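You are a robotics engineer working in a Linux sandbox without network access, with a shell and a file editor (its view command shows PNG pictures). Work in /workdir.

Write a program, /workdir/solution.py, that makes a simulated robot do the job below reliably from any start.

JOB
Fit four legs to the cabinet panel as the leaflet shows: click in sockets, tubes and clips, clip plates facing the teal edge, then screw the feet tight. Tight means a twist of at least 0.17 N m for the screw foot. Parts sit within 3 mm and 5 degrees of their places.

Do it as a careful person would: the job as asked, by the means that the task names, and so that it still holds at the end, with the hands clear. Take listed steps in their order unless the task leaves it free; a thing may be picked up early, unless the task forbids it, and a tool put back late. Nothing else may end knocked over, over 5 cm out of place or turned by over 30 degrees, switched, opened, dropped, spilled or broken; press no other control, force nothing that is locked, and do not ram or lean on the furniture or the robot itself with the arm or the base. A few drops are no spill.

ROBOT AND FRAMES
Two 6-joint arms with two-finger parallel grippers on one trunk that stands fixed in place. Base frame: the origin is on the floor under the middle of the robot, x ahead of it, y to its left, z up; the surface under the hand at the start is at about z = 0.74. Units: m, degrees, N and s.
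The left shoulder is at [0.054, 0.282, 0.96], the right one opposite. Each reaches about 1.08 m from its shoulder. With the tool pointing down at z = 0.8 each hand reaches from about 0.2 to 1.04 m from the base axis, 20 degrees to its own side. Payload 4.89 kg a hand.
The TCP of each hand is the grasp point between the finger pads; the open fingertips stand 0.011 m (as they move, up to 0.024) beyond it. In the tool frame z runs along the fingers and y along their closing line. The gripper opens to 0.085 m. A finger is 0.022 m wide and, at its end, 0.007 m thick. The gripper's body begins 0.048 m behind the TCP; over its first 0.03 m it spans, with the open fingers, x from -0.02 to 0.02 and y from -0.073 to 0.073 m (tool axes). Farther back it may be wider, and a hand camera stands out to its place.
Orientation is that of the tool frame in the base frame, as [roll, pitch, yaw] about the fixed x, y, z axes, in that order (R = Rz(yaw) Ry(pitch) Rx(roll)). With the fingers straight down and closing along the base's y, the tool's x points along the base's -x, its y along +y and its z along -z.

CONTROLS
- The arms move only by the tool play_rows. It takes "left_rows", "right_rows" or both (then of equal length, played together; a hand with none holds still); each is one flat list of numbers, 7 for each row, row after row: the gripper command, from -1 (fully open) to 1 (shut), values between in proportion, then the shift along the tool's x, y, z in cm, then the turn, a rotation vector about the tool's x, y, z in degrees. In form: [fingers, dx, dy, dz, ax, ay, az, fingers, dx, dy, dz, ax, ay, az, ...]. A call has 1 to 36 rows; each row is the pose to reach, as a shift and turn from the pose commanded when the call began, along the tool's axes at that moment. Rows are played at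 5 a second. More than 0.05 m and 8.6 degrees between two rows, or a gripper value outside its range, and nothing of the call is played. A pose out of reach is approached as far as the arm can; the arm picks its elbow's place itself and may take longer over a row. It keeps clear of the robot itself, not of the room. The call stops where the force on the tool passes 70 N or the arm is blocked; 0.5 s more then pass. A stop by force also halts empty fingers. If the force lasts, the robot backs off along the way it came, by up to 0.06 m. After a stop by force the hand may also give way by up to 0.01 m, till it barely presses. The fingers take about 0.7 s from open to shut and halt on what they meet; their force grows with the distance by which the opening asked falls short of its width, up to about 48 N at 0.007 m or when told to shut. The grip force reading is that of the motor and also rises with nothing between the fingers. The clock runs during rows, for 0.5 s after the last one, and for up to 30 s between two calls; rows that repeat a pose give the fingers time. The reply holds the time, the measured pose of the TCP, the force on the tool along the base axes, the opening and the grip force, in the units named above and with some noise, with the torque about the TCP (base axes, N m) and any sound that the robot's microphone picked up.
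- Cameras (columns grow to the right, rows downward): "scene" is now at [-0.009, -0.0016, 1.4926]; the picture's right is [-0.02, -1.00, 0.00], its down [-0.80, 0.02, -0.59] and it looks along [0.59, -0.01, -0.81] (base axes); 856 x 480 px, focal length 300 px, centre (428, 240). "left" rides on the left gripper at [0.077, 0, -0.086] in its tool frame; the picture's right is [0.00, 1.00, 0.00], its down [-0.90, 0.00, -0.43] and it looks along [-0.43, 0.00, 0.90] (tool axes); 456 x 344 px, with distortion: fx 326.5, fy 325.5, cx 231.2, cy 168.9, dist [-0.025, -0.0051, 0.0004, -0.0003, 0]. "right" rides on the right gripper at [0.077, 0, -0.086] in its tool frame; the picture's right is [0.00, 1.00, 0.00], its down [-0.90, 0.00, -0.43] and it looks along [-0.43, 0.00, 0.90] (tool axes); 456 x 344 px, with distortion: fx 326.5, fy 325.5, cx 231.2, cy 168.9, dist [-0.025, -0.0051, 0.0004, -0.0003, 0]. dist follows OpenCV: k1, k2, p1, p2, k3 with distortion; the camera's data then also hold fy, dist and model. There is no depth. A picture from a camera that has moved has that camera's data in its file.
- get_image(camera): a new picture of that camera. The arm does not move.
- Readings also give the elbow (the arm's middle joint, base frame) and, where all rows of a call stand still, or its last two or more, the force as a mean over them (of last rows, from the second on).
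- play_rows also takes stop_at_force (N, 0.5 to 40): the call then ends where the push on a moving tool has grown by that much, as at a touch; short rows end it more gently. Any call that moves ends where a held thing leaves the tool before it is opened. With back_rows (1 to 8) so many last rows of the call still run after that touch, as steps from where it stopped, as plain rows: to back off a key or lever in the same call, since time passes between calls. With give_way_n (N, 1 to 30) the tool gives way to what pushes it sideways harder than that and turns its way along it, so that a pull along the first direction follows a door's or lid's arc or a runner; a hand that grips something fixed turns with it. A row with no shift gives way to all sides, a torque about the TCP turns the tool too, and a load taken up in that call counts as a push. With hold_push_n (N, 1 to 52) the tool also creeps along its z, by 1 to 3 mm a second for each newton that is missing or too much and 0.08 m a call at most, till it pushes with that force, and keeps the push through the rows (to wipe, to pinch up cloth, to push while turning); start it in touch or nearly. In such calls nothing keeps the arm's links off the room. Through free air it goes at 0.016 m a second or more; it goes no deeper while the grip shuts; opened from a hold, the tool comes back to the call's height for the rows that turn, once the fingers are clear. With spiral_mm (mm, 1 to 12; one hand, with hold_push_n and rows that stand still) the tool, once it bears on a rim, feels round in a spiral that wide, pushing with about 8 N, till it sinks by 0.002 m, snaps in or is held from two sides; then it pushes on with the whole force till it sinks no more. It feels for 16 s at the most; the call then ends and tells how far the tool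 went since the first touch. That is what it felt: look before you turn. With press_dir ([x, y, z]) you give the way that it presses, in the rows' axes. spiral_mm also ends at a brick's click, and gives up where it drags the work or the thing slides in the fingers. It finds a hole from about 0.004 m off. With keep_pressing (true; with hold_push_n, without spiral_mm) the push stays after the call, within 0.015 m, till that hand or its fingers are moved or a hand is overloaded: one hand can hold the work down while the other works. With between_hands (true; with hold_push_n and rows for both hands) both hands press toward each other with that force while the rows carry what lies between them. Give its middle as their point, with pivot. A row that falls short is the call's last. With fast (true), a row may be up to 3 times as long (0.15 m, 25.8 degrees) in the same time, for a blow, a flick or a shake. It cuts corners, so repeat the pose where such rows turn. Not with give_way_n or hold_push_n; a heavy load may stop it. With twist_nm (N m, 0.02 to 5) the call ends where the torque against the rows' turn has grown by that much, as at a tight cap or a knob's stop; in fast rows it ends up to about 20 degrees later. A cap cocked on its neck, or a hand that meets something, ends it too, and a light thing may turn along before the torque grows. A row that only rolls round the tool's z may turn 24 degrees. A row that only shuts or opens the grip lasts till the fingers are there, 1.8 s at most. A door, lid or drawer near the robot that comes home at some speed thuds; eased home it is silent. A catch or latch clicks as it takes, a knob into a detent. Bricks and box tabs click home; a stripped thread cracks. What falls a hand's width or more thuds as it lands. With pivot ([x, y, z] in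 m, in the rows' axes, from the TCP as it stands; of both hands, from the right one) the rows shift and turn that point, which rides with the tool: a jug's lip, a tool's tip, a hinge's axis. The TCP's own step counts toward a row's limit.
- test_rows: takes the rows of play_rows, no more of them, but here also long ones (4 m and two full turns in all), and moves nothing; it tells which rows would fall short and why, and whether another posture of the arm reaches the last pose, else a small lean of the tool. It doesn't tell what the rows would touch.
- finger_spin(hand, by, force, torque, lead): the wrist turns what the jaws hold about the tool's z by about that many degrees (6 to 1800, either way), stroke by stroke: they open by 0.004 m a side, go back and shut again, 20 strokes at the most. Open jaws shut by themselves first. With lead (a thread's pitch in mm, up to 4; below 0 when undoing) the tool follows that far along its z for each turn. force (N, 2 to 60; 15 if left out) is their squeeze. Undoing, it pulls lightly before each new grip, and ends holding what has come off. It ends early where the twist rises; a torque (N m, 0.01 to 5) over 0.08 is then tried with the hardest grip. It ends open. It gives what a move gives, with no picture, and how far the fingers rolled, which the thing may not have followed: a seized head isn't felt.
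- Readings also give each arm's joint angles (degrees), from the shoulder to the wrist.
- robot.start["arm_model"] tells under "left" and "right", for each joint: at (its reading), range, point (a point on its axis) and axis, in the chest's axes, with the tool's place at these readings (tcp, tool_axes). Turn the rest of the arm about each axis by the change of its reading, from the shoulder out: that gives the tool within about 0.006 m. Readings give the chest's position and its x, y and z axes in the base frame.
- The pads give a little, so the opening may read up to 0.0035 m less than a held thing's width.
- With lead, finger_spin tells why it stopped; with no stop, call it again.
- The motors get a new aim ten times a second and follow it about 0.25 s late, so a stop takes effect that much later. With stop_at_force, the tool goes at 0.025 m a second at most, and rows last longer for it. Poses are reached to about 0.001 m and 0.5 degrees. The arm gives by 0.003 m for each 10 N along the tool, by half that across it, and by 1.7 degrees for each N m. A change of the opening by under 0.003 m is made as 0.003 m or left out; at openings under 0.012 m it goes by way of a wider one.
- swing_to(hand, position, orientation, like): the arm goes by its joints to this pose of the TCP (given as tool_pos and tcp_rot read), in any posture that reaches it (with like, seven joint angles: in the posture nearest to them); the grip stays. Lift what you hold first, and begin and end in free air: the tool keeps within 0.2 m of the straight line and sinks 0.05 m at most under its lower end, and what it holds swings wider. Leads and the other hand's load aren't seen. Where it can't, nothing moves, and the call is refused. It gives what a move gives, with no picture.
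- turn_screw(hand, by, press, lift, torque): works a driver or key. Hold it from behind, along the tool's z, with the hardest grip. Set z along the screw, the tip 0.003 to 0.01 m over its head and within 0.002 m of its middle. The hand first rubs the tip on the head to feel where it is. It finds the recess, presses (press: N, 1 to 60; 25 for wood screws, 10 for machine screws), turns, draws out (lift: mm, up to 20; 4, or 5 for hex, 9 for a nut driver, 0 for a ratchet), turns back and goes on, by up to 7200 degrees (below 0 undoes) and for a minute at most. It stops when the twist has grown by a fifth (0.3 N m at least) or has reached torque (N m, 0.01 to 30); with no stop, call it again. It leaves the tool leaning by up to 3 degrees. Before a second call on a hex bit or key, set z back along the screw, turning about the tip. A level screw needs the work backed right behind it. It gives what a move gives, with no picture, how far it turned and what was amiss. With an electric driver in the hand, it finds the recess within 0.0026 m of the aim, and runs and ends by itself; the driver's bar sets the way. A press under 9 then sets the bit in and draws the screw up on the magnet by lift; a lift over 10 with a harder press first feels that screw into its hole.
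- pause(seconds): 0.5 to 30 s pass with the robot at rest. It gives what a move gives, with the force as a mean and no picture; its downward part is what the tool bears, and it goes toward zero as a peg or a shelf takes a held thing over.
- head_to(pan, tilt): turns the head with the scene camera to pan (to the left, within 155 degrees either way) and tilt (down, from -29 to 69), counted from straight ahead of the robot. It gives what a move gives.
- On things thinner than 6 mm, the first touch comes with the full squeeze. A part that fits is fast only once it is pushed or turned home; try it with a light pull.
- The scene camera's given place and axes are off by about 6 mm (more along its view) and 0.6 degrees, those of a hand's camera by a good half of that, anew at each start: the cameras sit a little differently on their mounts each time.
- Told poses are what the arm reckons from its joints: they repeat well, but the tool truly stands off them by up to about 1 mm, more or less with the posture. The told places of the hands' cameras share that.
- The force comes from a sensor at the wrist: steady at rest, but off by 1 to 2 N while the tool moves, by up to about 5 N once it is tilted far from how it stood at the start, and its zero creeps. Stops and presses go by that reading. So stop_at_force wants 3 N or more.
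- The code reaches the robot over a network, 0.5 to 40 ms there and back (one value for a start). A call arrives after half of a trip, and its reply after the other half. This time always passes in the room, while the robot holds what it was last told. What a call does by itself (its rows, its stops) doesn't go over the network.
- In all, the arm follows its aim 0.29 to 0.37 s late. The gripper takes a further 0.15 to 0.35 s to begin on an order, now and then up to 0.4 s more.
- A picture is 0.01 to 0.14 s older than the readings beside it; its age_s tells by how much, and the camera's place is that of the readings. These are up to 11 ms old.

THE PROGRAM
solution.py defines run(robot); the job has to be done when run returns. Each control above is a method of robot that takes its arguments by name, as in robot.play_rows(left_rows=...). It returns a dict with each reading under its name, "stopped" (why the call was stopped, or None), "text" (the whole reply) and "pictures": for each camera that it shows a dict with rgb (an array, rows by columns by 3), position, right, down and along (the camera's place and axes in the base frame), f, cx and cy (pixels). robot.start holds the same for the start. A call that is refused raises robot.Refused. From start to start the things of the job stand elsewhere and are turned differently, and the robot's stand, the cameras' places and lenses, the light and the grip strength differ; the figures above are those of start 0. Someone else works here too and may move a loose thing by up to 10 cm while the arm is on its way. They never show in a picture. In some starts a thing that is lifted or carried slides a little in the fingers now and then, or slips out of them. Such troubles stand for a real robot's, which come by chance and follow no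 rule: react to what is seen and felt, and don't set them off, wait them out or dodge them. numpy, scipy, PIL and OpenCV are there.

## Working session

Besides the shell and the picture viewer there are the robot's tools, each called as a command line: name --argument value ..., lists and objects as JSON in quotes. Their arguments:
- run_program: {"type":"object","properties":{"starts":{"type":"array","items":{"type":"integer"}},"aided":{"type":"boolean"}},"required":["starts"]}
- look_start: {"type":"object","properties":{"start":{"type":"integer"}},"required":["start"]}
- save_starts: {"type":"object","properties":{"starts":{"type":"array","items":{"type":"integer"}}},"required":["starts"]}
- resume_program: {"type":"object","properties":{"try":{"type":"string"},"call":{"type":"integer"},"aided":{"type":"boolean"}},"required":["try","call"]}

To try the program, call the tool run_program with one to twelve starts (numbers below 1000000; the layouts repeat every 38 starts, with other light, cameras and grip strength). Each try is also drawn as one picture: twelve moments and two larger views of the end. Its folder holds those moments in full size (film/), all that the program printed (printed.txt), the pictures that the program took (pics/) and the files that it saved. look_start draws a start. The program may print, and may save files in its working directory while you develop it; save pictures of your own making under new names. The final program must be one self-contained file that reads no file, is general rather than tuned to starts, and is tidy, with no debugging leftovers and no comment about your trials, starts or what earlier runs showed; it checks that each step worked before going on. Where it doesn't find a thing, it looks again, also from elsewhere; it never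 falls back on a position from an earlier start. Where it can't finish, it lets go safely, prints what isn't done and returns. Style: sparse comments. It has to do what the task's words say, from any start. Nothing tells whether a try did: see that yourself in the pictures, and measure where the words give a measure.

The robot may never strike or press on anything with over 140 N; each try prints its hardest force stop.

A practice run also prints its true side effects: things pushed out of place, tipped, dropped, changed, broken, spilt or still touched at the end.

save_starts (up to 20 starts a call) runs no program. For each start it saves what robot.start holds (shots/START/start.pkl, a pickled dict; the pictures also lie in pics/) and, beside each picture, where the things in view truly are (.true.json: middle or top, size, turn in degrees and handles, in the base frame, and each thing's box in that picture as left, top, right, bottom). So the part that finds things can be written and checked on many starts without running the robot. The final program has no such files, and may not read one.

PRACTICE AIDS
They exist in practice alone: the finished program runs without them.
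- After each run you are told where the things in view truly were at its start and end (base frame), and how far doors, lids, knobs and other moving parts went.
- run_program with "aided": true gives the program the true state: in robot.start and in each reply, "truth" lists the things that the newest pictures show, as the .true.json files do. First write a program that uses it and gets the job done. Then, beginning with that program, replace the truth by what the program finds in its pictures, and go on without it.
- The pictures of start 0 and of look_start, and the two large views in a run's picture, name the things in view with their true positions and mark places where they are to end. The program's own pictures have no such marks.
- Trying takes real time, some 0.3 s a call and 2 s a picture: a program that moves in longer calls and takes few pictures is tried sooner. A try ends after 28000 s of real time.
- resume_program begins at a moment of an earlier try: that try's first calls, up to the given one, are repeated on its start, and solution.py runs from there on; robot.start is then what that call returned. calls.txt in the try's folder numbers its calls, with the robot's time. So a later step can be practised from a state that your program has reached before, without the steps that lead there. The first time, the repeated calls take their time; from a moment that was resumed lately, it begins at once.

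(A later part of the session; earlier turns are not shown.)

```bash
cd /workdir; cat src/g_cell.py src/h_grips.py
```

```text
from f_arm import *  # DEV
import dev  # DEV

LIKELY, SURE = -0.02, 0.06
# The tone to look for, its heights over the table, and the part's tone; a standing tube shows by its dark mouth.
SIGNS = [("yellow", (0.012, 0.024), "yellow"), ("dark", (0.018, 0.033), "dark"), ("blue", (0.018, 0.033), "blue"),
         ("dark", (0.074, 0.086), "blue")]


class Missing(Trouble):
    pass


class Cell:
    """The robot and what it knows of the table."""

    def __init__(self, robot):
        self.robot, self.state, self.world = robot, robot.start, World()
        self.snapped, self.last_seen = False, None
        self.arms = left, right = Arm(self, "left"), Arm(self, "right")
        left.other, right.other = right, left

    def call(self, name, **arguments):
        self.state = getattr(self.robot, name)(**arguments)
        self.snapped |= any(line.startswith("heard") and "snap" in line for line in self.state["text"].splitlines())
        dev.call(self, name, arguments)  # DEV
        return self.state

    def scene_views(self):
        yield View(self.robot.start["pictures"]["scene"])
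        for arm in self.arms:
            arm.shift([0, 0, 0.12])
            arm.shift([-0.08, 0.22 * arm.side, 0])
        for pan, tilt in ((0, 55), (12, 48), (-12, 62)):
            self.call("head_to", pan=pan, tilt=tilt)
            yield View(self.robot.get_image(camera="scene")["pictures"]["scene"])

    def explore(self):
        world = self.world
        for scene in self.scene_views():
            world.panel = find_panel(scene)
            if world.panel:
                p = world.panel[0]
                scene.neutral = panel_tint(scene, *world.panel)
                boards = [find_board([scene], p[0] + np.arange(-0.18, 0.18, 0.015),
                                     p[1] + arm.side * np.arange(0.24, 0.45, 0.015), np.arange(-15, 16, 5)) for arm in self.arms]
                leaflet = find_leaflet([scene], p[0] + np.arange(0.2, 0.5, 0.015), p[1] + np.arange(-0.2, 0.2, 0.02))
                if min(boards[0][2], boards[1][2]) > 0.3 and leaflet[2] > 0.5:
                    break
        else:
            raise Trouble("the panel, the boards or the leaflet can't be found")
        world.boards, world.leaflet = [board[:2] for board in boards], leaflet[:2]
        teal = 0.0
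        for k, arm in enumerate(self.arms):
            arm.other.park()
            views = self.calibrate(arm)
            p, yaw = world.panel
            teal += tealness(views, p, yaw) - tealness(views, p, yaw + 180)
            self.survey(arm, k)
        if abs(teal) < 0.8:
            raise Trouble("the teal edge can't be told")
        world.panel = world.panel[0], world.panel[1] + (0 if teal > 0 else 180)

    def calibrate(self, arm):
        """Finds how the hand's camera really sits, from the panel's holes."""
        views, (p, yaw) = [], self.world.panel
        for count, (bearing, lean, distance) in enumerate([(0, 22, 0.3), (-80, 22, 0.3), (80, 22, 0.3), (0, -10, 0.34),
                                                           (-40, 10, 0.38), (40, 10, 0.38), (120, 20, 0.36)]):
            bearing *= arm.side
            ray = np.tan(np.radians(lean)) * heading(bearing) - UP
            view = arm.look_at(p + 0.01 * heading(bearing), distance, ray, [bearing])
            views += [view] if view else []
            found = calibrate(views, p, yaw) if count >= 3 and len(views) >= 3 else None
            if found:
                arm.fix, self.world.panel = found[0], found[1:]
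                arm.neutral = float(np.median([panel_tint(view, *found[1:]) for view in views]))
                dev.log('fix', arm.name, arm.fix * [1e3, 1e3, 1e3, 1, 1, 1], len(views), self.world.panel)  # DEV
                return views
        raise Trouble(f"the {arm.name} camera doesn't find the panel's holes")

    def survey(self, arm, k):
        p, yaw = self.world.boards[k]
        views = []
        for eye, target in (((0.05, -0.15), (0.04, -0.08)), ((0.17, 0), (0.11, 0)), ((0.05, 0.17), (0.04, 0.1)),
                            ((-0.15, 0), (-0.05, 0))):
            eye, target = (p + [x, y * arm.side, z] for (x, y), z in ((eye, 0.4), (target, 0.02)))
            view = arm.look_at(target, np.linalg.norm(target - eye), target - eye, [0])
            views += [view] if view else []
        if len(views) >= 2:
            near = np.arange(-0.03, 0.031, 0.01)
            self.world.boards[k] = find_board(views, p[0] + near, p[1] + near, [yaw])[:2]
            self.take_stock(views, self.world.boards[k][0] + [0.02, 0, 0], 0.3)

    def take_stock(self, views, middle, span):
        """Brings the list of loose parts near middle up to date."""
        world = self.world
        dev.stock(self, views, middle, span)  # DEV
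        in_view = lambda p, margin: sum(view.shows(view.project(p), margin) for view in views) >= 2
        for old in [part for part in world.loose if np.abs(part.p - middle)[:2].max() < span and in_view(part.p, 25)]:
            world.loose.remove(old)
            part = settle(old, views, world.ground)
            if part.score < SURE or np.linalg.norm((old.p - middle)[:2]) < 0.02:
                part = max([part] + identify(old.shape.tone, views, old.p, world), key=lambda rival: rival.score)
            self.admit(part)
        for view in views:
            view.cover([world.leaflet_points()])
        xs, ys = middle[:2, None] + np.arange(-span, span, 0.004)
        for sign, levels, tone in SIGNS:
            for spot in spots_of(sign, levels, views, xs, ys, world.loose + world.fitted):
                column = spot + np.outer([-0.01, 0.005, 0.03, 0.06], UP)
                taken = any(part.distance(column).min() < 0.008 for part in world.loose + world.fitted)
                taken |= any(np.linalg.norm((world.hole(leg) - spot)[:2]) < 0.015 for leg in range(4))
                if in_view(spot, 15) and not taken:
                    for part in identify(tone, views, spot, world)[:1]:
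                        dev.tried.append((sign, tone, spot, part))  # DEV
                        self.admit(part)
        dev.stocked(self, views, middle, span)  # DEV

    def admit(self, part):
        """Lists a part that is borne out, unless a better one takes up its room."""
        world = self.world
        core = part.placed(0.6 * part.shape.hull)
        clash = [other for other in world.loose + world.fitted
                 if np.linalg.norm(other.p - part.p) < 0.025 or other.distance(core).min() < -0.001]
        if part.score > LIKELY and all(other in world.loose and other.score < part.score for other in clash):
            world.loose = [other for other in world.loose if other not in clash] + [part]

    def inspect(self, spot, distance=0.235, span=0.12):
        """Views of a spot, with the list of parts brought up to date there; more than two if a part there is in doubt."""
        views = []
        for arm in sorted(self.arms, key=lambda arm: arm.side * (self.world.panel[0][1] - spot[1])):
            arm.other.park()
            while len(views) < 4:
                view = arm.look_at(spot, distance, apart=views) or arm.look_at(spot, distance + 0.09, apart=views)
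                if not view:
                    break
                views.append(view)
                if len(views) > 1:
                    self.take_stock(views, spot, span)
                    scores = [part.score for part in self.world.loose if np.linalg.norm(part.p - spot) < 0.03]
                    if min(scores, default=SURE if len(views) > 2 or span > 0.12 else 0) >= SURE:
                        return views
            if len(views) > 1:
                return views
        return []

    def search(self, shape):
        """Looks over the table, first where a part went missing, till parts of that shape turn up."""
        world = self.world
        x, y, _ = world.panel[0]
        for shift, distance in ((0, 0.36), (0.11, 0.3)):
            spots = list(grid([max(x - 0.19, 0.29), x + 0.02, x + 0.22], y + np.arange(shift - 0.66, 0.67, 0.22), [TABLE + 0.02]))
            spots.sort(key=lambda spot: abs(abs(spot[1] - y) - 0.33) + (spot[0] - x) * 0.5)
            if self.last_seen is not None:
                spots.insert(0, np.array([*self.last_seen[:2], TABLE + 0.02]))
                spots.sort(key=lambda spot: np.linalg.norm((spot - self.last_seen)[:2]))
            for spot in spots:
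                if world.leaflet_distance(spot) > 0:
                    dev.log('search', shape.name, spot)  # DEV
                    self.inspect(spot, distance, 0.22)
                    found = [part for part in world.loose if part.shape is shape]
                    if found:
                        self.last_seen = None
                        return found
        raise Missing(f"no {shape.name} is to be found")

    def sight(self, views, leg, shape=None):
        """A part in its place on a leg as it is seen, or None; by default the leg's top part or its hole."""
        hole, shapes = self.world.hole(leg), [shape] if shape else [top for top in self.world.legs[leg] if top is not CLIP]
        if not shapes:
            found = [at for view in views for at in find_holes(view) if np.linalg.norm(at - hole) < 0.02]
            return Part(None, np.mean(found, 0), None) if found else None
        seat = self.world.seated(shapes[-1], leg)
        if shape is CLIP:
            views = [copy.copy(view) for view in views]
            for view in views:
                view.cover([seat.p + np.vstack([circle(0.0145, z, 16) for z in (CLIP.half, MOUTH[CLIP] - seat.p[2])])], 0)
        shifts = grid(*[np.arange(-0.012, 0.013, 0.004)] * 2, [0])
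        for offsets in np.zeros((1, 3)), shifts:
            guesses = [Part(seat.shape, seat.p + offset, seat.R, floor=seat.floor) for offset in offsets]
            part = max((rate(refine(guess, views, hold=upright), views) for guess in guesses), key=lambda part: part.score)
            dev.sighted(self, views, leg, part)  # DEV
            if part.score > (0.02 if len(offsets) == 1 else -0.06):
                return part
        return None

    def overview(self, arm, least=1):
        """Brings the panel's pose up to date from at least so many views of it, and returns these."""
        world, views = self.world, []
        arm.other.park()
        near = 0.39 if any(TUBE in shapes for shapes in world.legs) else 0.33
        for distance in near + np.array([0, 0.03, 0.07, 0]):
            p, yaw = world.panel
            view = arm.look_at(p + 0.03 * UP, distance, yaws=[yaw + 90, yaw - 90], apart=views[-1:], high=0.15)
            if not view:
                continue
            views.append(view)
            legs = self.locate_panel(views)
            if not legs and len(views) > 1:
                p, yaw, score = match_panel(views, *world.panel)
                world.panel = (p, yaw) if score > 0.5 else world.panel
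                legs = self.locate_panel(views)
            if legs and len(views) >= (least if len(legs) == 4 else 2):
                return views
        raise Trouble("the panel's legs aren't seen")

    def locate_panel(self, views):
        """Sets the panel's pose by the legs that are seen, if three or more agree, and returns these."""
        world = self.world
        seen = {leg: self.sight(views, leg) for leg in range(4)}
        legs = [leg for leg in seen if seen[leg]]
        for some in [legs, *itertools.combinations(legs, 3)] if len(legs) >= 3 else ():
            places = np.array([[*seen[leg].p[:2], PANEL_TOP] for leg in some])
            p, yaw = fit_flat(HOLES[list(some)], places)
            misses = np.linalg.norm(p + HOLES[list(some)] @ yawed(yaw).T - places, axis=1)
            dev.log('legs', some, misses * 1e3, (p - world.panel[0]) * 1e3, wrap(yaw - world.panel[1]), [round(float(seen[l].score), 2) for l in some])  # DEV
            if misses.max() < 0.003:
                world.panel = p, world.panel[1] + wrap(yaw - world.panel[1])
                return list(some)
        return []
from g_cell import *  # DEV

SPARE = 0.014
STANDOFF = 0.07
# Where on its axis a part is gripped, how far the fingertips go past that and the width there (mm),
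# and the range of angles between the fingers and the way the part goes in.
STATIONS = {SOCKET: [(30, 10, 40, 0, 15), (31, 7.5, 40, 30, 90), (13.7, 8, 56, 60, 180)],
            TUBE: [(60, 16, 30, 0, 30), (62, 8, 30, 45, 135), (47, 8, 30, 75, 105), (14, 8, 30, 45, 180)],
            CLIP: [(9, 6.5, 39, 0, 90)],
            FOOT: [(35, 8, 51, 0, 135), (9, 7, 18.6, 75, 180)]}


def tool_for(part, load):
    """The tool's pose at which its load lies on the part."""
    R = part.R @ load.R.T
    return part.p - R @ load.p, R


def variants(part, step=15):
    """The part in all the attitudes that look the same."""
    if part.shape is CLIP:
        frames = [part.R, part.R @ turn([180, 0, 0])]
    else:
        frames = [frame_of(part.axis) @ yawed(a) for a in range(0, 360, step)]
    return [Part(part.shape, part.p, R, part.score) for R in frames]


def lean_of(load):
    return angle_between(-load.axis, UP)


class Grip:
    """A way to hold a shape; it is final if the part can be fitted in it."""

    def __init__(self, shape, station, beyond, width, lean, spin):
        R = turn([0, 180 - lean, 0]) @ yawed(spin)
        self.load = Part(shape, (tip_reach(width) - beyond) * UP - R[:, 2] * (station - shape.half), R)
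        self.width, self.final, self.shallow = width, abs(lean) <= 30, 3 * (beyond < 0.005)
        self.cost = self.shallow + (lean / 30) ** 2 + abs(np.sin(np.radians(spin))) if self.final else None

    def price(self):
        if self.cost is None:
            room = max((gap for gap, _, _ in meetings(self.load, self.width, 30)), default=0)
            self.cost = 2.5 + self.shallow + max(0, 0.012 - room) / 0.003 + max(0, lean_of(self.load) - 120) / 20
            self.cost += 0 if room > 0.002 else np.inf
        return self.cost


@functools.cache
def grips(shape):
    found = [Grip(shape, station / 1000, beyond / 1000, width / 1000, lean, spin)
             for station, deep, width, low, high in STATIONS[shape] for beyond in (deep, 3.5)
             for lean in range(-165, 181, 15) if low <= abs(lean) <= high
             for spin in ((0, 15, -15, 180, 165, -165) if shape is CLIP else (0,))]
    return [grip for grip in found if grip.load.distance(hand_points(grip.width)).min() > -0.001]


def hands_gap(p, R, width, other_width):
    """The least gap between a hand that comes in to this pose of the other's frame, and the other as it leaves."""
    points = p + hand_points(width + SPARE) @ R.T
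    coming = np.vstack([points - back * R[:, 2] for back in (0, 0.025)])
    going = np.vstack([points + back * UP for back in (0, 0.025)])
    return min(hand_distance(coming, other_width).min(), hand_distance(going, other_width + SPARE).min())


def meetings(load, width, step=15, leans=1):
    """How the other hand can take a load over: the gap between the hands, its grip, and the load turned to suit."""
    return [(hands_gap(*tool_for(variant, grip.load), grip.width, width), grip, variant)
            for grip in grips(load.shape) if grip.final and lean_of(grip.load) < leans and grip.cost < 1.01
            for variant in variants(load, step)]


def reach(arm, poses):
    """Joint angles at the first of several arrays of poses, and a cost for how awkward all of them are."""
    q, margins = zip(*(arm.model.inverse(p, R) for p, R in poses))
    margin = np.min(margins, 0)
    margin[np.ptp([angles[:, 5] for angles in q], axis=0) > 90] = 0
    return q[0], np.where(margin > 2, np.maximum(12 - margin, 0) / 8 + np.abs(q[0] - arm.joints).max(1) / 250, np.inf)


def hand_room(world, p, R, width, skip=()):
    return world.distance(p[:, None] + hand_points(width) @ R.transpose(0, 2, 1), skip).min(1)


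def pick_options(world, arms, part):
    """Ways to pick a part up, the best first: cost, arm, grip, opening, and the part turned to suit."""
    options = []
    for grip in grips(part.shape):
        ways = [(variant, *tool_for(variant, grip.load)) for variant in variants(part)]
        ways = [way for way in ways if way[2][2, 2] < -0.62]
        if not ways or grip.price() == np.inf:
            continue
        turned, p, R = zip(*ways)
        p, R = np.array(p), np.array(R)
        z = R[:, :, 2]
        cost = grip.price() + (np.degrees(np.arccos(np.minimum(-z[:, 2], 1))) / 28) ** 2
        shut = hand_room(world, p, R, grip.width, (part,))
        awkward = [reach(arm, [(p - STANDOFF * z, R), (p, R), (p + 0.06 * UP, R)])[1] for arm in arms]
        for spare, extra in ((SPARE, 0), (0.008, 0.5)):
            room = np.min([shut] + [hand_room(world, p - back * z, R, grip.width + spare, (part,)) for back in (0, 0.015, 0.035)], 0)
            tight = np.maximum(0.007 - room, 0) / 0.003 + np.maximum(0.0015 - room, 0) / 0.0005
            for arm, more in zip(arms, awkward):
                abroad = 0.5 * (arm.side * (part.p[1] - world.panel[0][1]) < 0)
                options += [(total, arm, grip, grip.width + spare, variant) for total, variant, gap
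                            in zip(cost + tight + more + extra + abroad, turned, room) if total < np.inf and gap > -0.004]
    return sorted(options, key=lambda option: option[0])


def handover_options(world, giver):
    """Ways to hand the giver's load over, the best first: the giver's pose, the taker's grip, and the turned load."""
    taker, options = giver.other, []
    found = meetings(giver.load, giver.gap)
    if max(gap for gap, _, _ in found) < 0.006 or lean_of(giver.load) > 115:
        found = meetings(giver.load, giver.gap, leans=31)
    opposed = lambda grip, variant: max(0, angle_between(tool_for(variant, grip.load)[1][:, 2], UP) - 120) / 10
    found.sort(key=lambda way: way[1].cost + opposed(*way[1:]) - min(way[0], 0.015) / 0.003)
    stances = np.array([yawed(a) @ turn([b, 0, 0]) @ turn([0, c, 0])
                        for a in (0, 25, -25, 50, -50) for b in (0, 22, -22) for c in range(0, 360, 30)])
    level = max([TABLE + 0.13] + [part.p[2] + 0.12 for part in world.fitted])
    places = grid([0.38, 0.46, 0.54], [0], [level, level + 0.06, level + 0.14])
    for gap, grip, variant in [way for way in found if way[0] > 0.002][:16]:
        p, R = tool_for(variant, grip.load)
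        y = -giver.side * unit(UP - R[:, 2] + 1e-3 * across(UP)[0])
        z = unit(np.cross(y, np.cross(-UP - R[:, 2] + 1e-3, y)))
        Rg = np.tile(stances @ np.stack([np.cross(y, z), y, z]), (len(places), 1, 1))
        at = np.repeat(places, len(stances), 0)
        pg = at - Rg @ variant.p
        pt, Rt = pg + Rg @ p, Rg @ R
        qg, cost = reach(giver, [(pg, Rg), (pg - 0.06 * Rg[:, :, 2], Rg)])
        qt, more = reach(taker, [(pt, Rt), (pt - STANDOFF * Rt[:, :, 2], Rt)])
        cost += more + grip.cost + max(0, 0.015 - gap) / 0.003 + 6 * (at[:, 2] - level)
        cost += np.maximum(Rg[:, 2, 2] + 0.7, 0) + np.maximum(Rt[:, 2, 2] + 0.7, 0)
        options += [(cost[k], qg[k], qt[k], (pg[k], Rg[k]), grip, variant) for k in np.argsort(cost)[:60] if cost[k] < np.inf]
    for _, qg, qt, pose, grip, variant in sorted(options, key=lambda option: option[0]):
        if giver.clearance(qg, giver.gap + SPARE, giver.load)[0] > 0.025 and taker.clearance(qt, grip.width + SPARE)[0] > 0.025:
            links = taker.body(qt, grip.width)[0][0, -len(GIRTH):]
            if (giver.distance(links, qg, giver.gap) - GIRTH).min() > 0.03:
                yield pose, grip, variant


def hover_pose(seat, load):
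    """Over the seat and back a little, so that the hand's camera sees both the load and the seat."""
    p, R = tool_for(seat, load)
    over = MOUTH[seat.shape] + 0.03 - (seat.p[2] - seat.shape.half)
    return p + over * UP - 0.04 * unit(R[:, 0] * [1, 1, 0]), R


def fit_options(world, arm, leg):
    """Attitudes in which the arm's load can be fitted, the best first, each as the part in its seat."""
    load = arm.load
    seats = [seat for seat in variants(world.seated(load.shape, leg)) if tool_for(seat, load)[1][2, 2] < -0.77]
    if not seats:
        return []
    (p, R), hover = ([np.array(x) for x in zip(*(pose(seat, load) for seat in seats))] for pose in (tool_for, hover_pose))
    _, cost = reach(arm, [hover, (p, R), (p - 0.05 * R[:, :, 2], R)])
    room = np.minimum(hand_room(world, p, R, arm.gap + SPARE), hand_room(world, p, R, arm.gap))
    cost += 20 * np.maximum(0.04 - hand_room(world, *hover, arm.gap), 0) + R[:, 2, 0]
    return [seats[k] for k in np.argsort(cost) if cost[k] < np.inf and room[k] > 0]
```

```bash
cd /workdir; cat src/i_job.py src/dev.py; cat tmp/stub.sh tmp/stub.py tmp/lg.sh tmp/ed.py
```

```text
from h_grips import *  # DEV

PITCH = 0.003
TIGHT = 0.28
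# How far a part's lower end sinks below the mouth before it counts as entered, and the opening that presses on its rim.
ENTERED = {SOCKET: 0.0035, TUBE: 0.009, CLIP: 0.012, FOOT: 0.007}
PRESSING = {SOCKET: 0.03, TUBE: 0.02, CLIP: 0.033}


class Job(Cell):
    """Fetches the parts and fits them."""

    def __init__(self, robot):
        super().__init__(robot)
        self.misses, self.doubts = [], []

    def fit(self, shape, leg):
        for _ in range(14):
            try:
                arm = self.fetch(shape)
                for _ in range(3):
                    if fit_options(self.world, arm, leg):
                        break
                    arm = self.hand_over(arm)
                clicked = self.insert(arm, leg)
                self.world.legs[leg].append(shape)
                seen = self.sight(self.overview(arm, 2 if shape is CLIP else 1), leg, shape)
                dev.log('   seen', seen and (dev.show(seen), round(twist_between(seen, self.world.seated(shape, leg)), 1)))  # DEV
                if not seen and not clicked:
                    self.world.legs[leg].pop()
                    self.last_seen = self.world.hole(leg)
                    raise Trouble(f"the {shape.name} isn't seen in its place")
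                if shape is FOOT:
                    self.screw(arm, leg)
                elif not clicked:
                    self.doubts.append(f"no click was heard from the {shape.name} of leg {leg + 1}")
                return
            except Trouble as trouble:
                dev.log('TROUBLE', trouble)  # DEV
                if shape in self.world.legs[leg] or isinstance(trouble, Missing):
                    raise
                reason = trouble
                self.let_go()
        raise reason

    def fetch(self, shape):
        """Picks up a part of that shape; returns the arm that holds it."""
        world = self.world
        stock = [part for part in world.loose if part.shape is shape] or self.search(shape)
        part = min(stock, key=lambda part: self.tries_at(part) + (part.score < SURE) + (part.axis[2] < 0.9) * 0.5)
        views = self.inspect(part.p)
        found = [other for other in world.loose if other.shape is shape and np.linalg.norm(other.p - part.p) < 0.04]
        self.misses.append((part.p, None))
        if not views:
            world.loose = [other for other in world.loose if other is not part]
        if not views or not found:
            self.last_seen = part.p
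            raise Trouble(f"the {shape.name} isn't seen where it lay")
        return self.pick(min(found, key=lambda other: np.linalg.norm(other.p - part.p)), views)

    def tries_at(self, part, R=None):
        near = [tried for p, tried in self.misses if np.linalg.norm(p - part.p) < 0.02]
        return sum(tried is None if R is None else tried is not None and np.linalg.norm(turn_of(tried.T @ R)) < 25 for tried in near)

    def pick(self, part, views):
        world = self.world
        options = pick_options(world, self.arms, part)[:300]
        options.sort(key=lambda way: way[0] + 1.5 * self.tries_at(part, tool_for(way[4], way[2].load)[1]))
        for cost, arm, grip, opening, part_turned in options[:25]:
            p, R = tool_for(part_turned, grip.load)
            arm.other.park()
            arm.width = opening
            if arm.go(p - STANDOFF * R[:, 2], R, arm.model.inverse([p, p + 0.06 * UP], [R, R])[0]):
                break
        else:
            dev.log('NO PICK', len(options))  # DEV
            raise Trouble(f"the {part.shape.name} can't be reached")
        dev.log('pick', arm.name, dev.show(part), 'cost', cost, 'lean', lean_of(grip.load), 'w', opening, 'tilt', angle_between(R[:, 2], -UP))  # DEV
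        view = arm.look()
        fresh = settle(part_turned, views + [view], world.ground)
        there = rate(refine(fresh, [view], (0.002,)), [view])
        dev.log('   fresh', dev.show(fresh), 'there', there.score)  # DEV
        if there.score < -0.1 or np.linalg.norm(fresh.p - part.p) > 0.006 or twist_between(fresh, part_turned) > 15:
            dev.shot('moved', [view], [fresh])  # DEV
            raise Trouble(f"the {part.shape.name} isn't where it lay")
        self.misses.append((part.p, R))
        if not self.close_on(arm, fresh, grip):
            arm.grip(opening)
            arm.back_off(STANDOFF)
            raise Trouble(f"the fingers don't get hold of the {part.shape.name}")
        world.loose.remove(part)
        arm.shift(0.02 * UP, step=0.007)
        arm.shift(0.06 * UP)
        return arm

    def close_on(self, arm, part, grip):
        """Goes in from the standoff and shuts the fingers; tells whether they hold the part as planned."""
        p, R = tool_for(part, grip.load)
        arm.line(p - 0.045 * R[:, 2], R)
        if arm.line(p, R, step=0.005, stop_at_force=8) and np.linalg.norm(arm.pose[0] - p) > 0.004:
            dev.log('   BLOCKED', arm.pose[0] - p)  # DEV
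            return False
        arm.grip(0)
        arm.gap = float(arm.reading("opening"))
        dev.log('   gap', arm.gap, arm.reading('ft_force'))  # DEV
        if not -0.004 < arm.gap - grip.width < 0.003:
            return False
        arm.load = part.seen_from(*arm.pose)
        arm.load.p[1] = grip.load.p[1]
        return True

    def measure(self, arm, views):
        """Finds how the load sits between the fingers now; the first view is the hand's own."""
        p, R = arm.pose
        views = [views[0].halved(), *views[1:]]
        pad, y = p + 0.013 * R[:, 2], R[:, 1]
        slack = 0.06 if arm.gap > 0.046 else 0.02

        def fit(load, sure):
            expected = load.carried(p, R)

            def hold(part):
                centre = part.p + part.axis * ((pad - part.p) @ part.axis)
                rows = np.vstack([np.r_[y, np.cross(centre - part.p, y)] / 0.0003, np.r_[0, 0, 0, np.cross(part.axis, y)] / slack,
                                  np.eye(6) / np.repeat([0.002, 0.03], 3) * sure])
                return rows, np.r_[(pad - centre) @ y / 0.0003, -part.axis @ y / slack, (expected.p - part.p) / 0.002 * sure,
                                   np.radians(turn_of(expected.R @ part.R.T)) / 0.03 * sure]

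            part = refine(expected, views, (0.003, 0.002, 0.001, 0.0007), hold)
            part.score = support(part, views)[:3] @ [0.45, 0.3, 0.25]
            return part

        def merit(part):
            moved = np.linalg.norm((pad - part.p) @ part.R - (pad - tied.p) @ tied.R)
            return part.score - 3 * moved - 0.001 * twist_between(part, tied) - 0.05 * (part is not tied)

        load, pivot = arm.load, 0.013 * UP
        starts = [load.carried(pivot + [x, 0, z] - turn([0, a, 0]) @ pivot, turn([0, a, 0])) for a in (0, 12, -12, 25, -25, 40, -40)
                  for x, z in ((0, 0), (0, 0.006), (0, 0.012), (0.006, 0), (-0.006, 0), (0.012, 0), (-0.012, 0))]
        tied = fit(load, 1)
        best = max([tied] + [fit(start, 0.2) for start in starts], key=merit)
        arm.load = best.seen_from(p, R)
        dev.measured(self, arm, views, load, best, tied)  # DEV

    def hand_over(self, giver):
        """Passes the load to the other hand, in a grip that it can be fitted in; returns that arm."""
        taker = giver.other
        taker.park()
        for pose, grip, variant in itertools.islice(handover_options(self.world, giver), 0, 60, 3):
            if not giver.go(*pose):
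                continue
            giver.load, first = variant, giver.look()
            self.measure(giver, [first])
            p, R = tool_for(giver.held, grip.load)
            taker.width = grip.width + SPARE
            dev.log('handover', pose[0], 'z', pose[1][:, 2], R[:, 2], 'lean', lean_of(grip.load))  # DEV
            if taker.go(p - STANDOFF * R[:, 2], R, taker.model.inverse(p, R)[0]):
                break
        else:
            raise Trouble(f"the {giver.load.shape.name} can't be handed over")
        self.measure(giver, [giver.look(), taker.look()])
        if hands_gap(*tool_for(giver.load, grip.load), grip.width, giver.gap) < 0.001 or not self.close_on(taker, giver.held, grip):
            taker.grip(grip.width + SPARE)
            taker.back_off(STANDOFF)
            taker.park()
            return giver
        giver.release()
        giver.back_off(0.06)
        giver.park()
        return taker

    def aim_at(self, arm, leg):
        """Hovers by the leg and looks; returns the load as it will sit there."""
        world, shape = self.world, arm.load.shape
        arm.other.park()
        for _ in range(3):
            for seat in fit_options(world, arm, leg)[:12]:
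                p, R = tool_for(seat, arm.load)
                if arm.go(*hover_pose(seat, arm.load), arm.model.inverse(p, R)[0]):
                    break
            else:
                break
            view = arm.look()
            self.measure(arm, [view])
            view.cover([arm.held.placed(shape.hull)], 4)
            seen = self.sight([view], leg)
            dev.log('aim', arm.name, leg, seen and ((seen.p - world.hole(leg))[:2] * 1e3, seen.score))  # DEV
            if not seen or np.linalg.norm((seen.p - world.hole(leg))[:2]) > 0.005:
                self.overview(arm)
            elif np.linalg.norm(turn_of(tool_for(seat, arm.load)[1].T @ R)) < 12:
                seat.p[:2] = seen.p[:2]
                return seat
        raise Trouble(f"the {shape.name} can't be brought to its place")

    def enter(self, arm, seat):
        """Lowers the load into its seat, feeling for it if need be; tells whether it went in."""
        shape = seat.shape
        p, R = tool_for(seat, arm.load)
        mouth = p + (MOUTH[shape] - seat.p[2] + shape.half) * UP
        entered = lambda: self.snapped or arm.pose[0][2] < mouth[2] - ENTERED[shape]
        self.snapped = False
        arm.line(mouth + 0.02 * UP, R)
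        arm.line(mouth + 0.005 * UP, R, step=0.008)
        arm.line(p, R, step=0.003, stop_at_force=4)
        dev.log('   touch', (arm.pose[0] - mouth) * 1e3, arm.reading('ft_force'))  # DEV
        if not entered():
            arm.push(15 if shape is SOCKET else 8)
            dev.log('   nudge', (arm.pose[0] - mouth) * 1e3, arm.reading('ft_force'))  # DEV
        if not entered():
            arm.push(15 if shape is SOCKET else 10, spiral_mm=4)
            dev.log('   SPIRAL', (arm.pose[0] - mouth) * 1e3, arm.reading('ft_force'))  # DEV
        if entered():
            return True
        arm.line(np.array([*arm.aim[0][:2], mouth[2] + 0.03]), step=0.01)
        return False

    def insert(self, arm, leg):
        """Puts the load in its place and pushes it home; tells whether it clicked."""
        shape = arm.load.shape
        for _ in range(3):
            seat = self.aim_at(arm, leg)
            if self.enter(arm, seat):
                break
        else:
            raise Trouble(f"the {shape.name} doesn't go in")
        straight = lean_of(arm.load) < 8
        for force in (6,) if shape is FOOT else (24, 38) if straight and shape is not CLIP else (20,):
            if not self.snapped:
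                arm.push(force, 12)
                dev.log('   push', force, (arm.held.p - seat.p) * 1e3, arm.reading('ft_force'), self.snapped)  # DEV
        seat.p[:2] = arm.held.p[:2]
        arm.release()
        if shape is not FOOT and not self.snapped:
            self.press(arm, seat, straight)
        arm.back_off(0.06)
        return self.snapped

    def stand_over(self, arm, at, width):
        """Brings the hand, pointing down, to a place."""
        arm.width = width
        yaw = np.degrees(np.arctan2(-arm.aim[1][1, 0], -arm.aim[1][0, 0]))
        for extra in (0, 30, -30, 60, -60, 90, -90, 135, -135, 180):
            R = yawed(yaw + extra) @ DOWN
            if arm.go(at, R, arm.model.inverse(at - 0.04 * UP, R)[0]):
                return
        raise Trouble(f"the {arm.name} hand can't get over the leg")

    def press(self, arm, seat, straight):
        """Pushes a part home with the fingertips on its rim."""
        width = PRESSING[seat.shape]
        above = seat.p + (seat.shape.half + tip_reach(width) + 0.008) * UP
        if straight:
            arm.line(above, turn(np.degrees(np.cross(arm.aim[1][:, 2], -UP))) @ arm.aim[1], step=0.01)
        else:
            arm.back_off(0.05)
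            self.stand_over(arm, above + 0.04 * UP, arm.width)
            arm.line(above, step=0.01)
        arm.grip(width)
        touched = arm.shift(-0.014 * UP, step=0.003, stop_at_force=4)
        for force in (30, 42, 52, 52):
            if touched and not self.snapped and arm.pose[0][2] > above[2] - 0.018:
                arm.push(force, 12)
                dev.log('   press', force, (arm.pose[0] - above) * 1e3 + 8 * UP, arm.reading('ft_force'), self.snapped)  # DEV
        arm.shift(0.005 * UP)
        arm.grip(width + SPARE)

    def screw(self, arm, leg):
        """Turns a foot in stroke by stroke, tightens it, and feels whether it is down."""
        seat = self.world.seated(FOOT, leg)
        home = seat.p + 0.028 * UP
        self.stand_over(arm, home + 0.06 * UP, 0.066)
        q = arm.joints
        for sweep in (165, 120, 80, 45):
            ends = np.linspace(-sweep, sweep, 25) * arm.model.sign
            circuit = np.c_[np.tile(arm.model.inverse(home, arm.aim[1])[0][0][:5], (25, 1)), ends]
            if arm.clearance(circuit, 0.066, other=arm.other.joints).min() > 0.005:
                break
        gone = 0.0
        for _ in range(int(2200 / sweep / 2) + 1):
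            arm.roll(-sweep - arm.joints[5] * arm.model.sign)
            height = max(0.009 - PITCH * gone / 360, 0.002)
            arm.line(np.array([*arm.aim[0][:2], home[2] + height]), step=0.012, stop_at_force=10 if gone == 0 else None)
            arm.grip(0)
            if abs(arm.reading("opening") - 0.051) > 0.004:
                raise Trouble("the foot isn't between the fingers")
            before = arm.joints[5]
            seated = arm.roll(2 * sweep, PITCH, twist_nm=0.15)
            gone += abs(arm.joints[5] - before)
            dev.log('   stroke', gone, arm.reading('wrist_torque'), arm.reading('ft_force'), arm.pose[0] - home)  # DEV
            tight = seated and self.tighten(arm)
            arm.grip(0.066)
            if tight:
                break
        else:
            raise Trouble(f"the foot of leg {leg + 1} doesn't get tight")
        arm.line(home + 0.025 * UP, step=0.015)
        arm.grip(0.03)
        arm.shift(-0.02 * UP, step=0.002, stop_at_force=4)
        proud = arm.pose[0][2] - tip_reach(0.03) - seat.p[2] - FOOT.half
        dev.log('   proud', proud * 1e3)  # DEV
        arm.back_off(0.06)
        if proud > 0.003:
            self.doubts.append(f"the foot of leg {leg + 1} is tight but not down")
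        self.overview(arm)

    def tighten(self, arm):
        for _ in range(25):
            if arm.reading("wrist_torque")[2] > TIGHT:
                return True
            if arm.joints[5] * arm.model.sign > 170:
                break
            arm.roll(3)
            dev.log('     twist', arm.reading('wrist_torque')[2])  # DEV
        return False

    def put_down(self, arm):
        """Sets the load down on a free spot."""
        world = self.world
        spots = world.panel[0] * [1, 1, 0] + grid(np.arange(-0.16, 0.2, 0.02), arm.side * np.arange(0.2, 0.5, 0.02), [0])
        spots[:, 2] = world.height(spots)
        rings = spots[:, None] + np.vstack([circle(0.02, 0, 6), circle(0.05, 0, 12)])
        level = np.ptp(world.height(rings), axis=1) < 0.001
        room = np.minimum(world.distance(spots + 0.07 * UP), world.distance(spots + 0.035 * UP) + 0.035) + 0.05 * level
        room -= 0.1 * np.maximum(0.42 - spots[:, 0], 0)
        for k, yaw in itertools.product(np.argsort(-room)[:40:4], (0, 90, -90)):
            R = yawed(yaw) @ DOWN
            drop = -(arm.load.placed(arm.load.shape.hull) @ R[2]).min()
            p = spots[k] + max(drop, 0.024) * UP
            if arm.go(p + 0.06 * UP, R, arm.model.inverse(p, R)[0]):
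                arm.line(p - 0.003 * UP, step=0.004, stop_at_force=4)
                break
        world.loose.append(arm.held)
        arm.release()
        arm.back_off(0.07)

    def let_go(self):
        for arm in self.arms:
            try:
                if arm.pose[0][2] < TABLE + 0.15:
                    arm.shift(0.05 * UP, step=0.01, stop_at_force=15)
                if arm.load:
                    arm.other.park()
                    self.put_down(arm)
            except Trouble as trouble:
                dev.log('TROUBLE in let_go', trouble)  # DEV
                continue


def run(robot):
    dev.wrap(robot)  # DEV
    if dev.RESUME[0]: return work(*dev.restore(robot))  # DEV
    job = Job(robot)
    steps = [(shape, leg) for shape in SHAPES for leg in range(2 if shape is CLIP else 4)]
    return work(job, steps)  # DEV
def work(job, steps):  # DEV
    robot = job.robot  # DEV
    try:
        if dev.RESUME[0]: job.explore = lambda: None  # DEV
        job.explore()
        if dev.RESUME[0]: del job.explore  # DEV
        while steps:
            dev.log('STEP', steps[0][0].name, steps[0][1]); dev.checkpoint(job, steps)  # DEV
            job.fit(*steps[0])
            steps.pop(0)
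    except (Trouble, robot.Refused) as trouble:
        print(f"Stopped: {trouble}.")
        print("Not done:", ", ".join(f"{shape.name} of leg {leg + 1}" for shape, leg in steps))
        job.let_go()
    for arm in job.arms:
        try:
            arm.park()
        except Trouble as trouble:
            print(trouble)
    for doubt in job.doubts:
        print(f"Not confirmed: {doubt}.")
    if not steps and not job.doubts:
        print("All four legs are fitted and their feet are tight.")
import time,pickle,os,cv2,numpy as np
cv2.setNumThreads(1)
np.set_printoptions(precision=3,suppress=True,linewidth=200)
T0=time.time(); CELL=[None]; N=[0]; VERBOSE=True
F=[None]
def log(*a):
    if F[0] is None: F[0]=open('log.txt','w')
    c=CELL[0]
    print('[%d %.0f]'%(N[0],c.state['clock'] if c else 0),*[np.round(x,3) if isinstance(x,(float,np.floating)) else x for x in a],file=F[0],flush=True)
def wrap(robot):
    for n in ('play_rows','get_image','test_rows','head_to','pause'):
        def f(_f=getattr(robot,n),_n=n,**k):
            r=_f(**k); N[0]+=1
            if r.get('truth') is not None and _n=='get_image': TRUTH[0]=r['truth']
            if _n=='test_rows' and 'short' in r['text']: log('   test_rows:',r['text'][:150])
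            return r
        setattr(robot,n,f)
    TRUTH[0]=robot.start.get('truth')
TRUTH=[None]; tried=[]
def call(cell,name,k):
    CELL[0]=cell; r=cell.state
    h=[l for l in r['text'].splitlines() if l.startswith('heard')]
    if 'blocked' in (r['stopped'] or ''): log('   joints',r['left_joint angles'],r['left_elbow'],r['right_joint angles'],r['right_elbow'])
    if r['stopped'] or h: log('   call',(r['stopped'] or '')[:110],h)
def pack(v): return dict(picture=v.picture,position=v.position,axes=v.axes,neutral=v.neutral,clear=np.packbits(v.clear),tool=v.tool)
def unpack(d,View):
    v=View(d['picture'],d['neutral']); v.position,v.axes,v.tool=d['position'],d['axes'],d['tool']
    v.clear=np.unpackbits(d['clear'])[:v.gray.size].reshape(v.gray.shape); return v
def packparts(ps): return [(p.shape.name,p.p,p.R,p.score) for p in ps]
def save(kind,cell,views,**k):
    w=cell.world
    pickle.dump(dict(views=[pack(v) for v in views],panel=w.panel,boards=w.boards,leaflet=w.leaflet,loose=packparts(w.loose),legs=[[s.name for s in l] for l in w.legs],truth=TRUTH[0],truth0=cell.robot.start.get('truth'),**k),open('%s_%04d.pkl'%(kind,N[0]),'wb'))
def stock(cell,views,middle,span):
    save('stock',cell,views,middle=middle,span=span); stock.t=time.time()
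def show(p):
    s='%s %s tilt %.0f score %.2f'%(p.shape.name,np.round(p.p*1e3),np.degrees(np.arccos(np.clip(p.axis[2],-1,1))),p.score)
    if TRUTH[0]:
        t=min(TRUTH[0],key=lambda t:np.linalg.norm(t['centre']-p.p))
        c=p.p+(p.R[:,0]*0.0055 if p.shape.name=='clip' else 0)
        if np.linalg.norm(c-t['centre'])<0.03: s+=' | %s err %s tilt %d'%(t['name'].split()[-1],np.round((c-t['centre'])*1e3,1),t['tilt'])
    return s
def stocked(cell,views,middle,span):
    log('stock',middle,'%.1fs'%(time.time()-stock.t))
    for p in cell.world.loose:
        if np.abs(p.p-middle)[:2].max()<span: log('    ',show(p))
def draw(v,parts,sc=2):
    im=cv2.resize(v.picture['rgb'][:,:,::-1].copy(),None,fx=sc,fy=sc,interpolation=cv2.INTER_CUBIC)
    for part in parts:
        pts,_,o=part.shape.edges((v.position-part.p)@part.R)
        P=part.placed(pts)
        for (x,y),oo,z in zip(v.project(P),o,P[:,2]):
            if z>part.floor: cv2.circle(im,(int(sc*(x+.5)),int(sc*(y+.5))),0,(0,255,0) if oo==1 else (0,0,255),-1)
    return im
def shot(name,views,parts):
    cv2.imwrite('%s_%04d.jpg'%(name,N[0]),np.hstack([draw(v,parts) for v in views]))

def measured(cell,arm,views,old,best,tied):
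    import a_base as A
    d=(arm.load.p-old.p)*1e3; a=A.turn_of(arm.load.R@old.R.T)
    t=min(TRUTH[0],key=lambda t:np.linalg.norm(t['centre']-best.p)) if TRUTH[0] else None
    o=old.carried(*arm.pose); oc=o.p+(o.R[:,0]*0.0055 if o.shape.name=='clip' else 0)
    log('   held',arm.name,len(views),show(best),'' if best is tied else 'SLID %.2f'%tied.score,'shift',d.round(1),'turn',a.round(1),*(('true shift',(arm.pose[1].T@(t['centre']-oc)*1e3).round(1)) if t else ()))
    views=[views[0].full]+views[1:]
    save('held',cell,views,old=packparts([old]),best=packparts([best]),pose=arm.pose,gap=arm.gap)
    shot('held',views,[best])
def sighted(cell,views,leg,part):
    if part.score<0.05: log('      sight',leg,show(part)); shot('sight%d'%leg,views,[part])

RESUME=[None]
def checkpoint(job,steps):
    import b_shapes as B
    class P(pickle.Pickler):
        def persistent_id(self,o):
            if o is job.robot: return 'robot'
            if isinstance(o,B.Shape): return o.name
    P(open('step_%04d.pkl'%N[0],'wb')).dump((job,steps,N[0]))
def restore(robot):
    import b_shapes as B
    class U(pickle.Unpickler):
        def persistent_load(self,k): return robot if k=='robot' else {s.name:s for s in B.SHAPES}[k]
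    job,steps,N[0]=U(open(RESUME[0],'rb')).load(); CELL[0]=job
    return job,steps
#!/bin/bash
cp /workdir/tmp/stub.py /workdir/solution.py
[ -n "$1" ] && echo "import dev; dev.RESUME[0]='/workdir/$1'" >> /workdir/solution.py; true
import sys
sys.path.insert(0,'/workdir/src')
from i_job import *
#!/bin/bash
grep -v "^\[[0-9 ]*\]      \(socket\|tube\|foot\|clip\)" $1/log.txt | grep -v "stock\|the force on the tool changed" | cut -c1-${2:-190}
def sub(f,a,b,n=1):
    f='/workdir/src/'+f; s=open(f).read(); assert s.count(a)>=1,(f,a); open(f,'w').write(s.replace(a,b) if n==0 else s.replace(a,b,n))
def between(f,a,b,new):
    f='/workdir/src/'+f; s=open(f).read(); i=s.index(a); j=s.index(b,i+1) if b else len(s); open(f,'w').write(s[:i]+new+s[j:])
```

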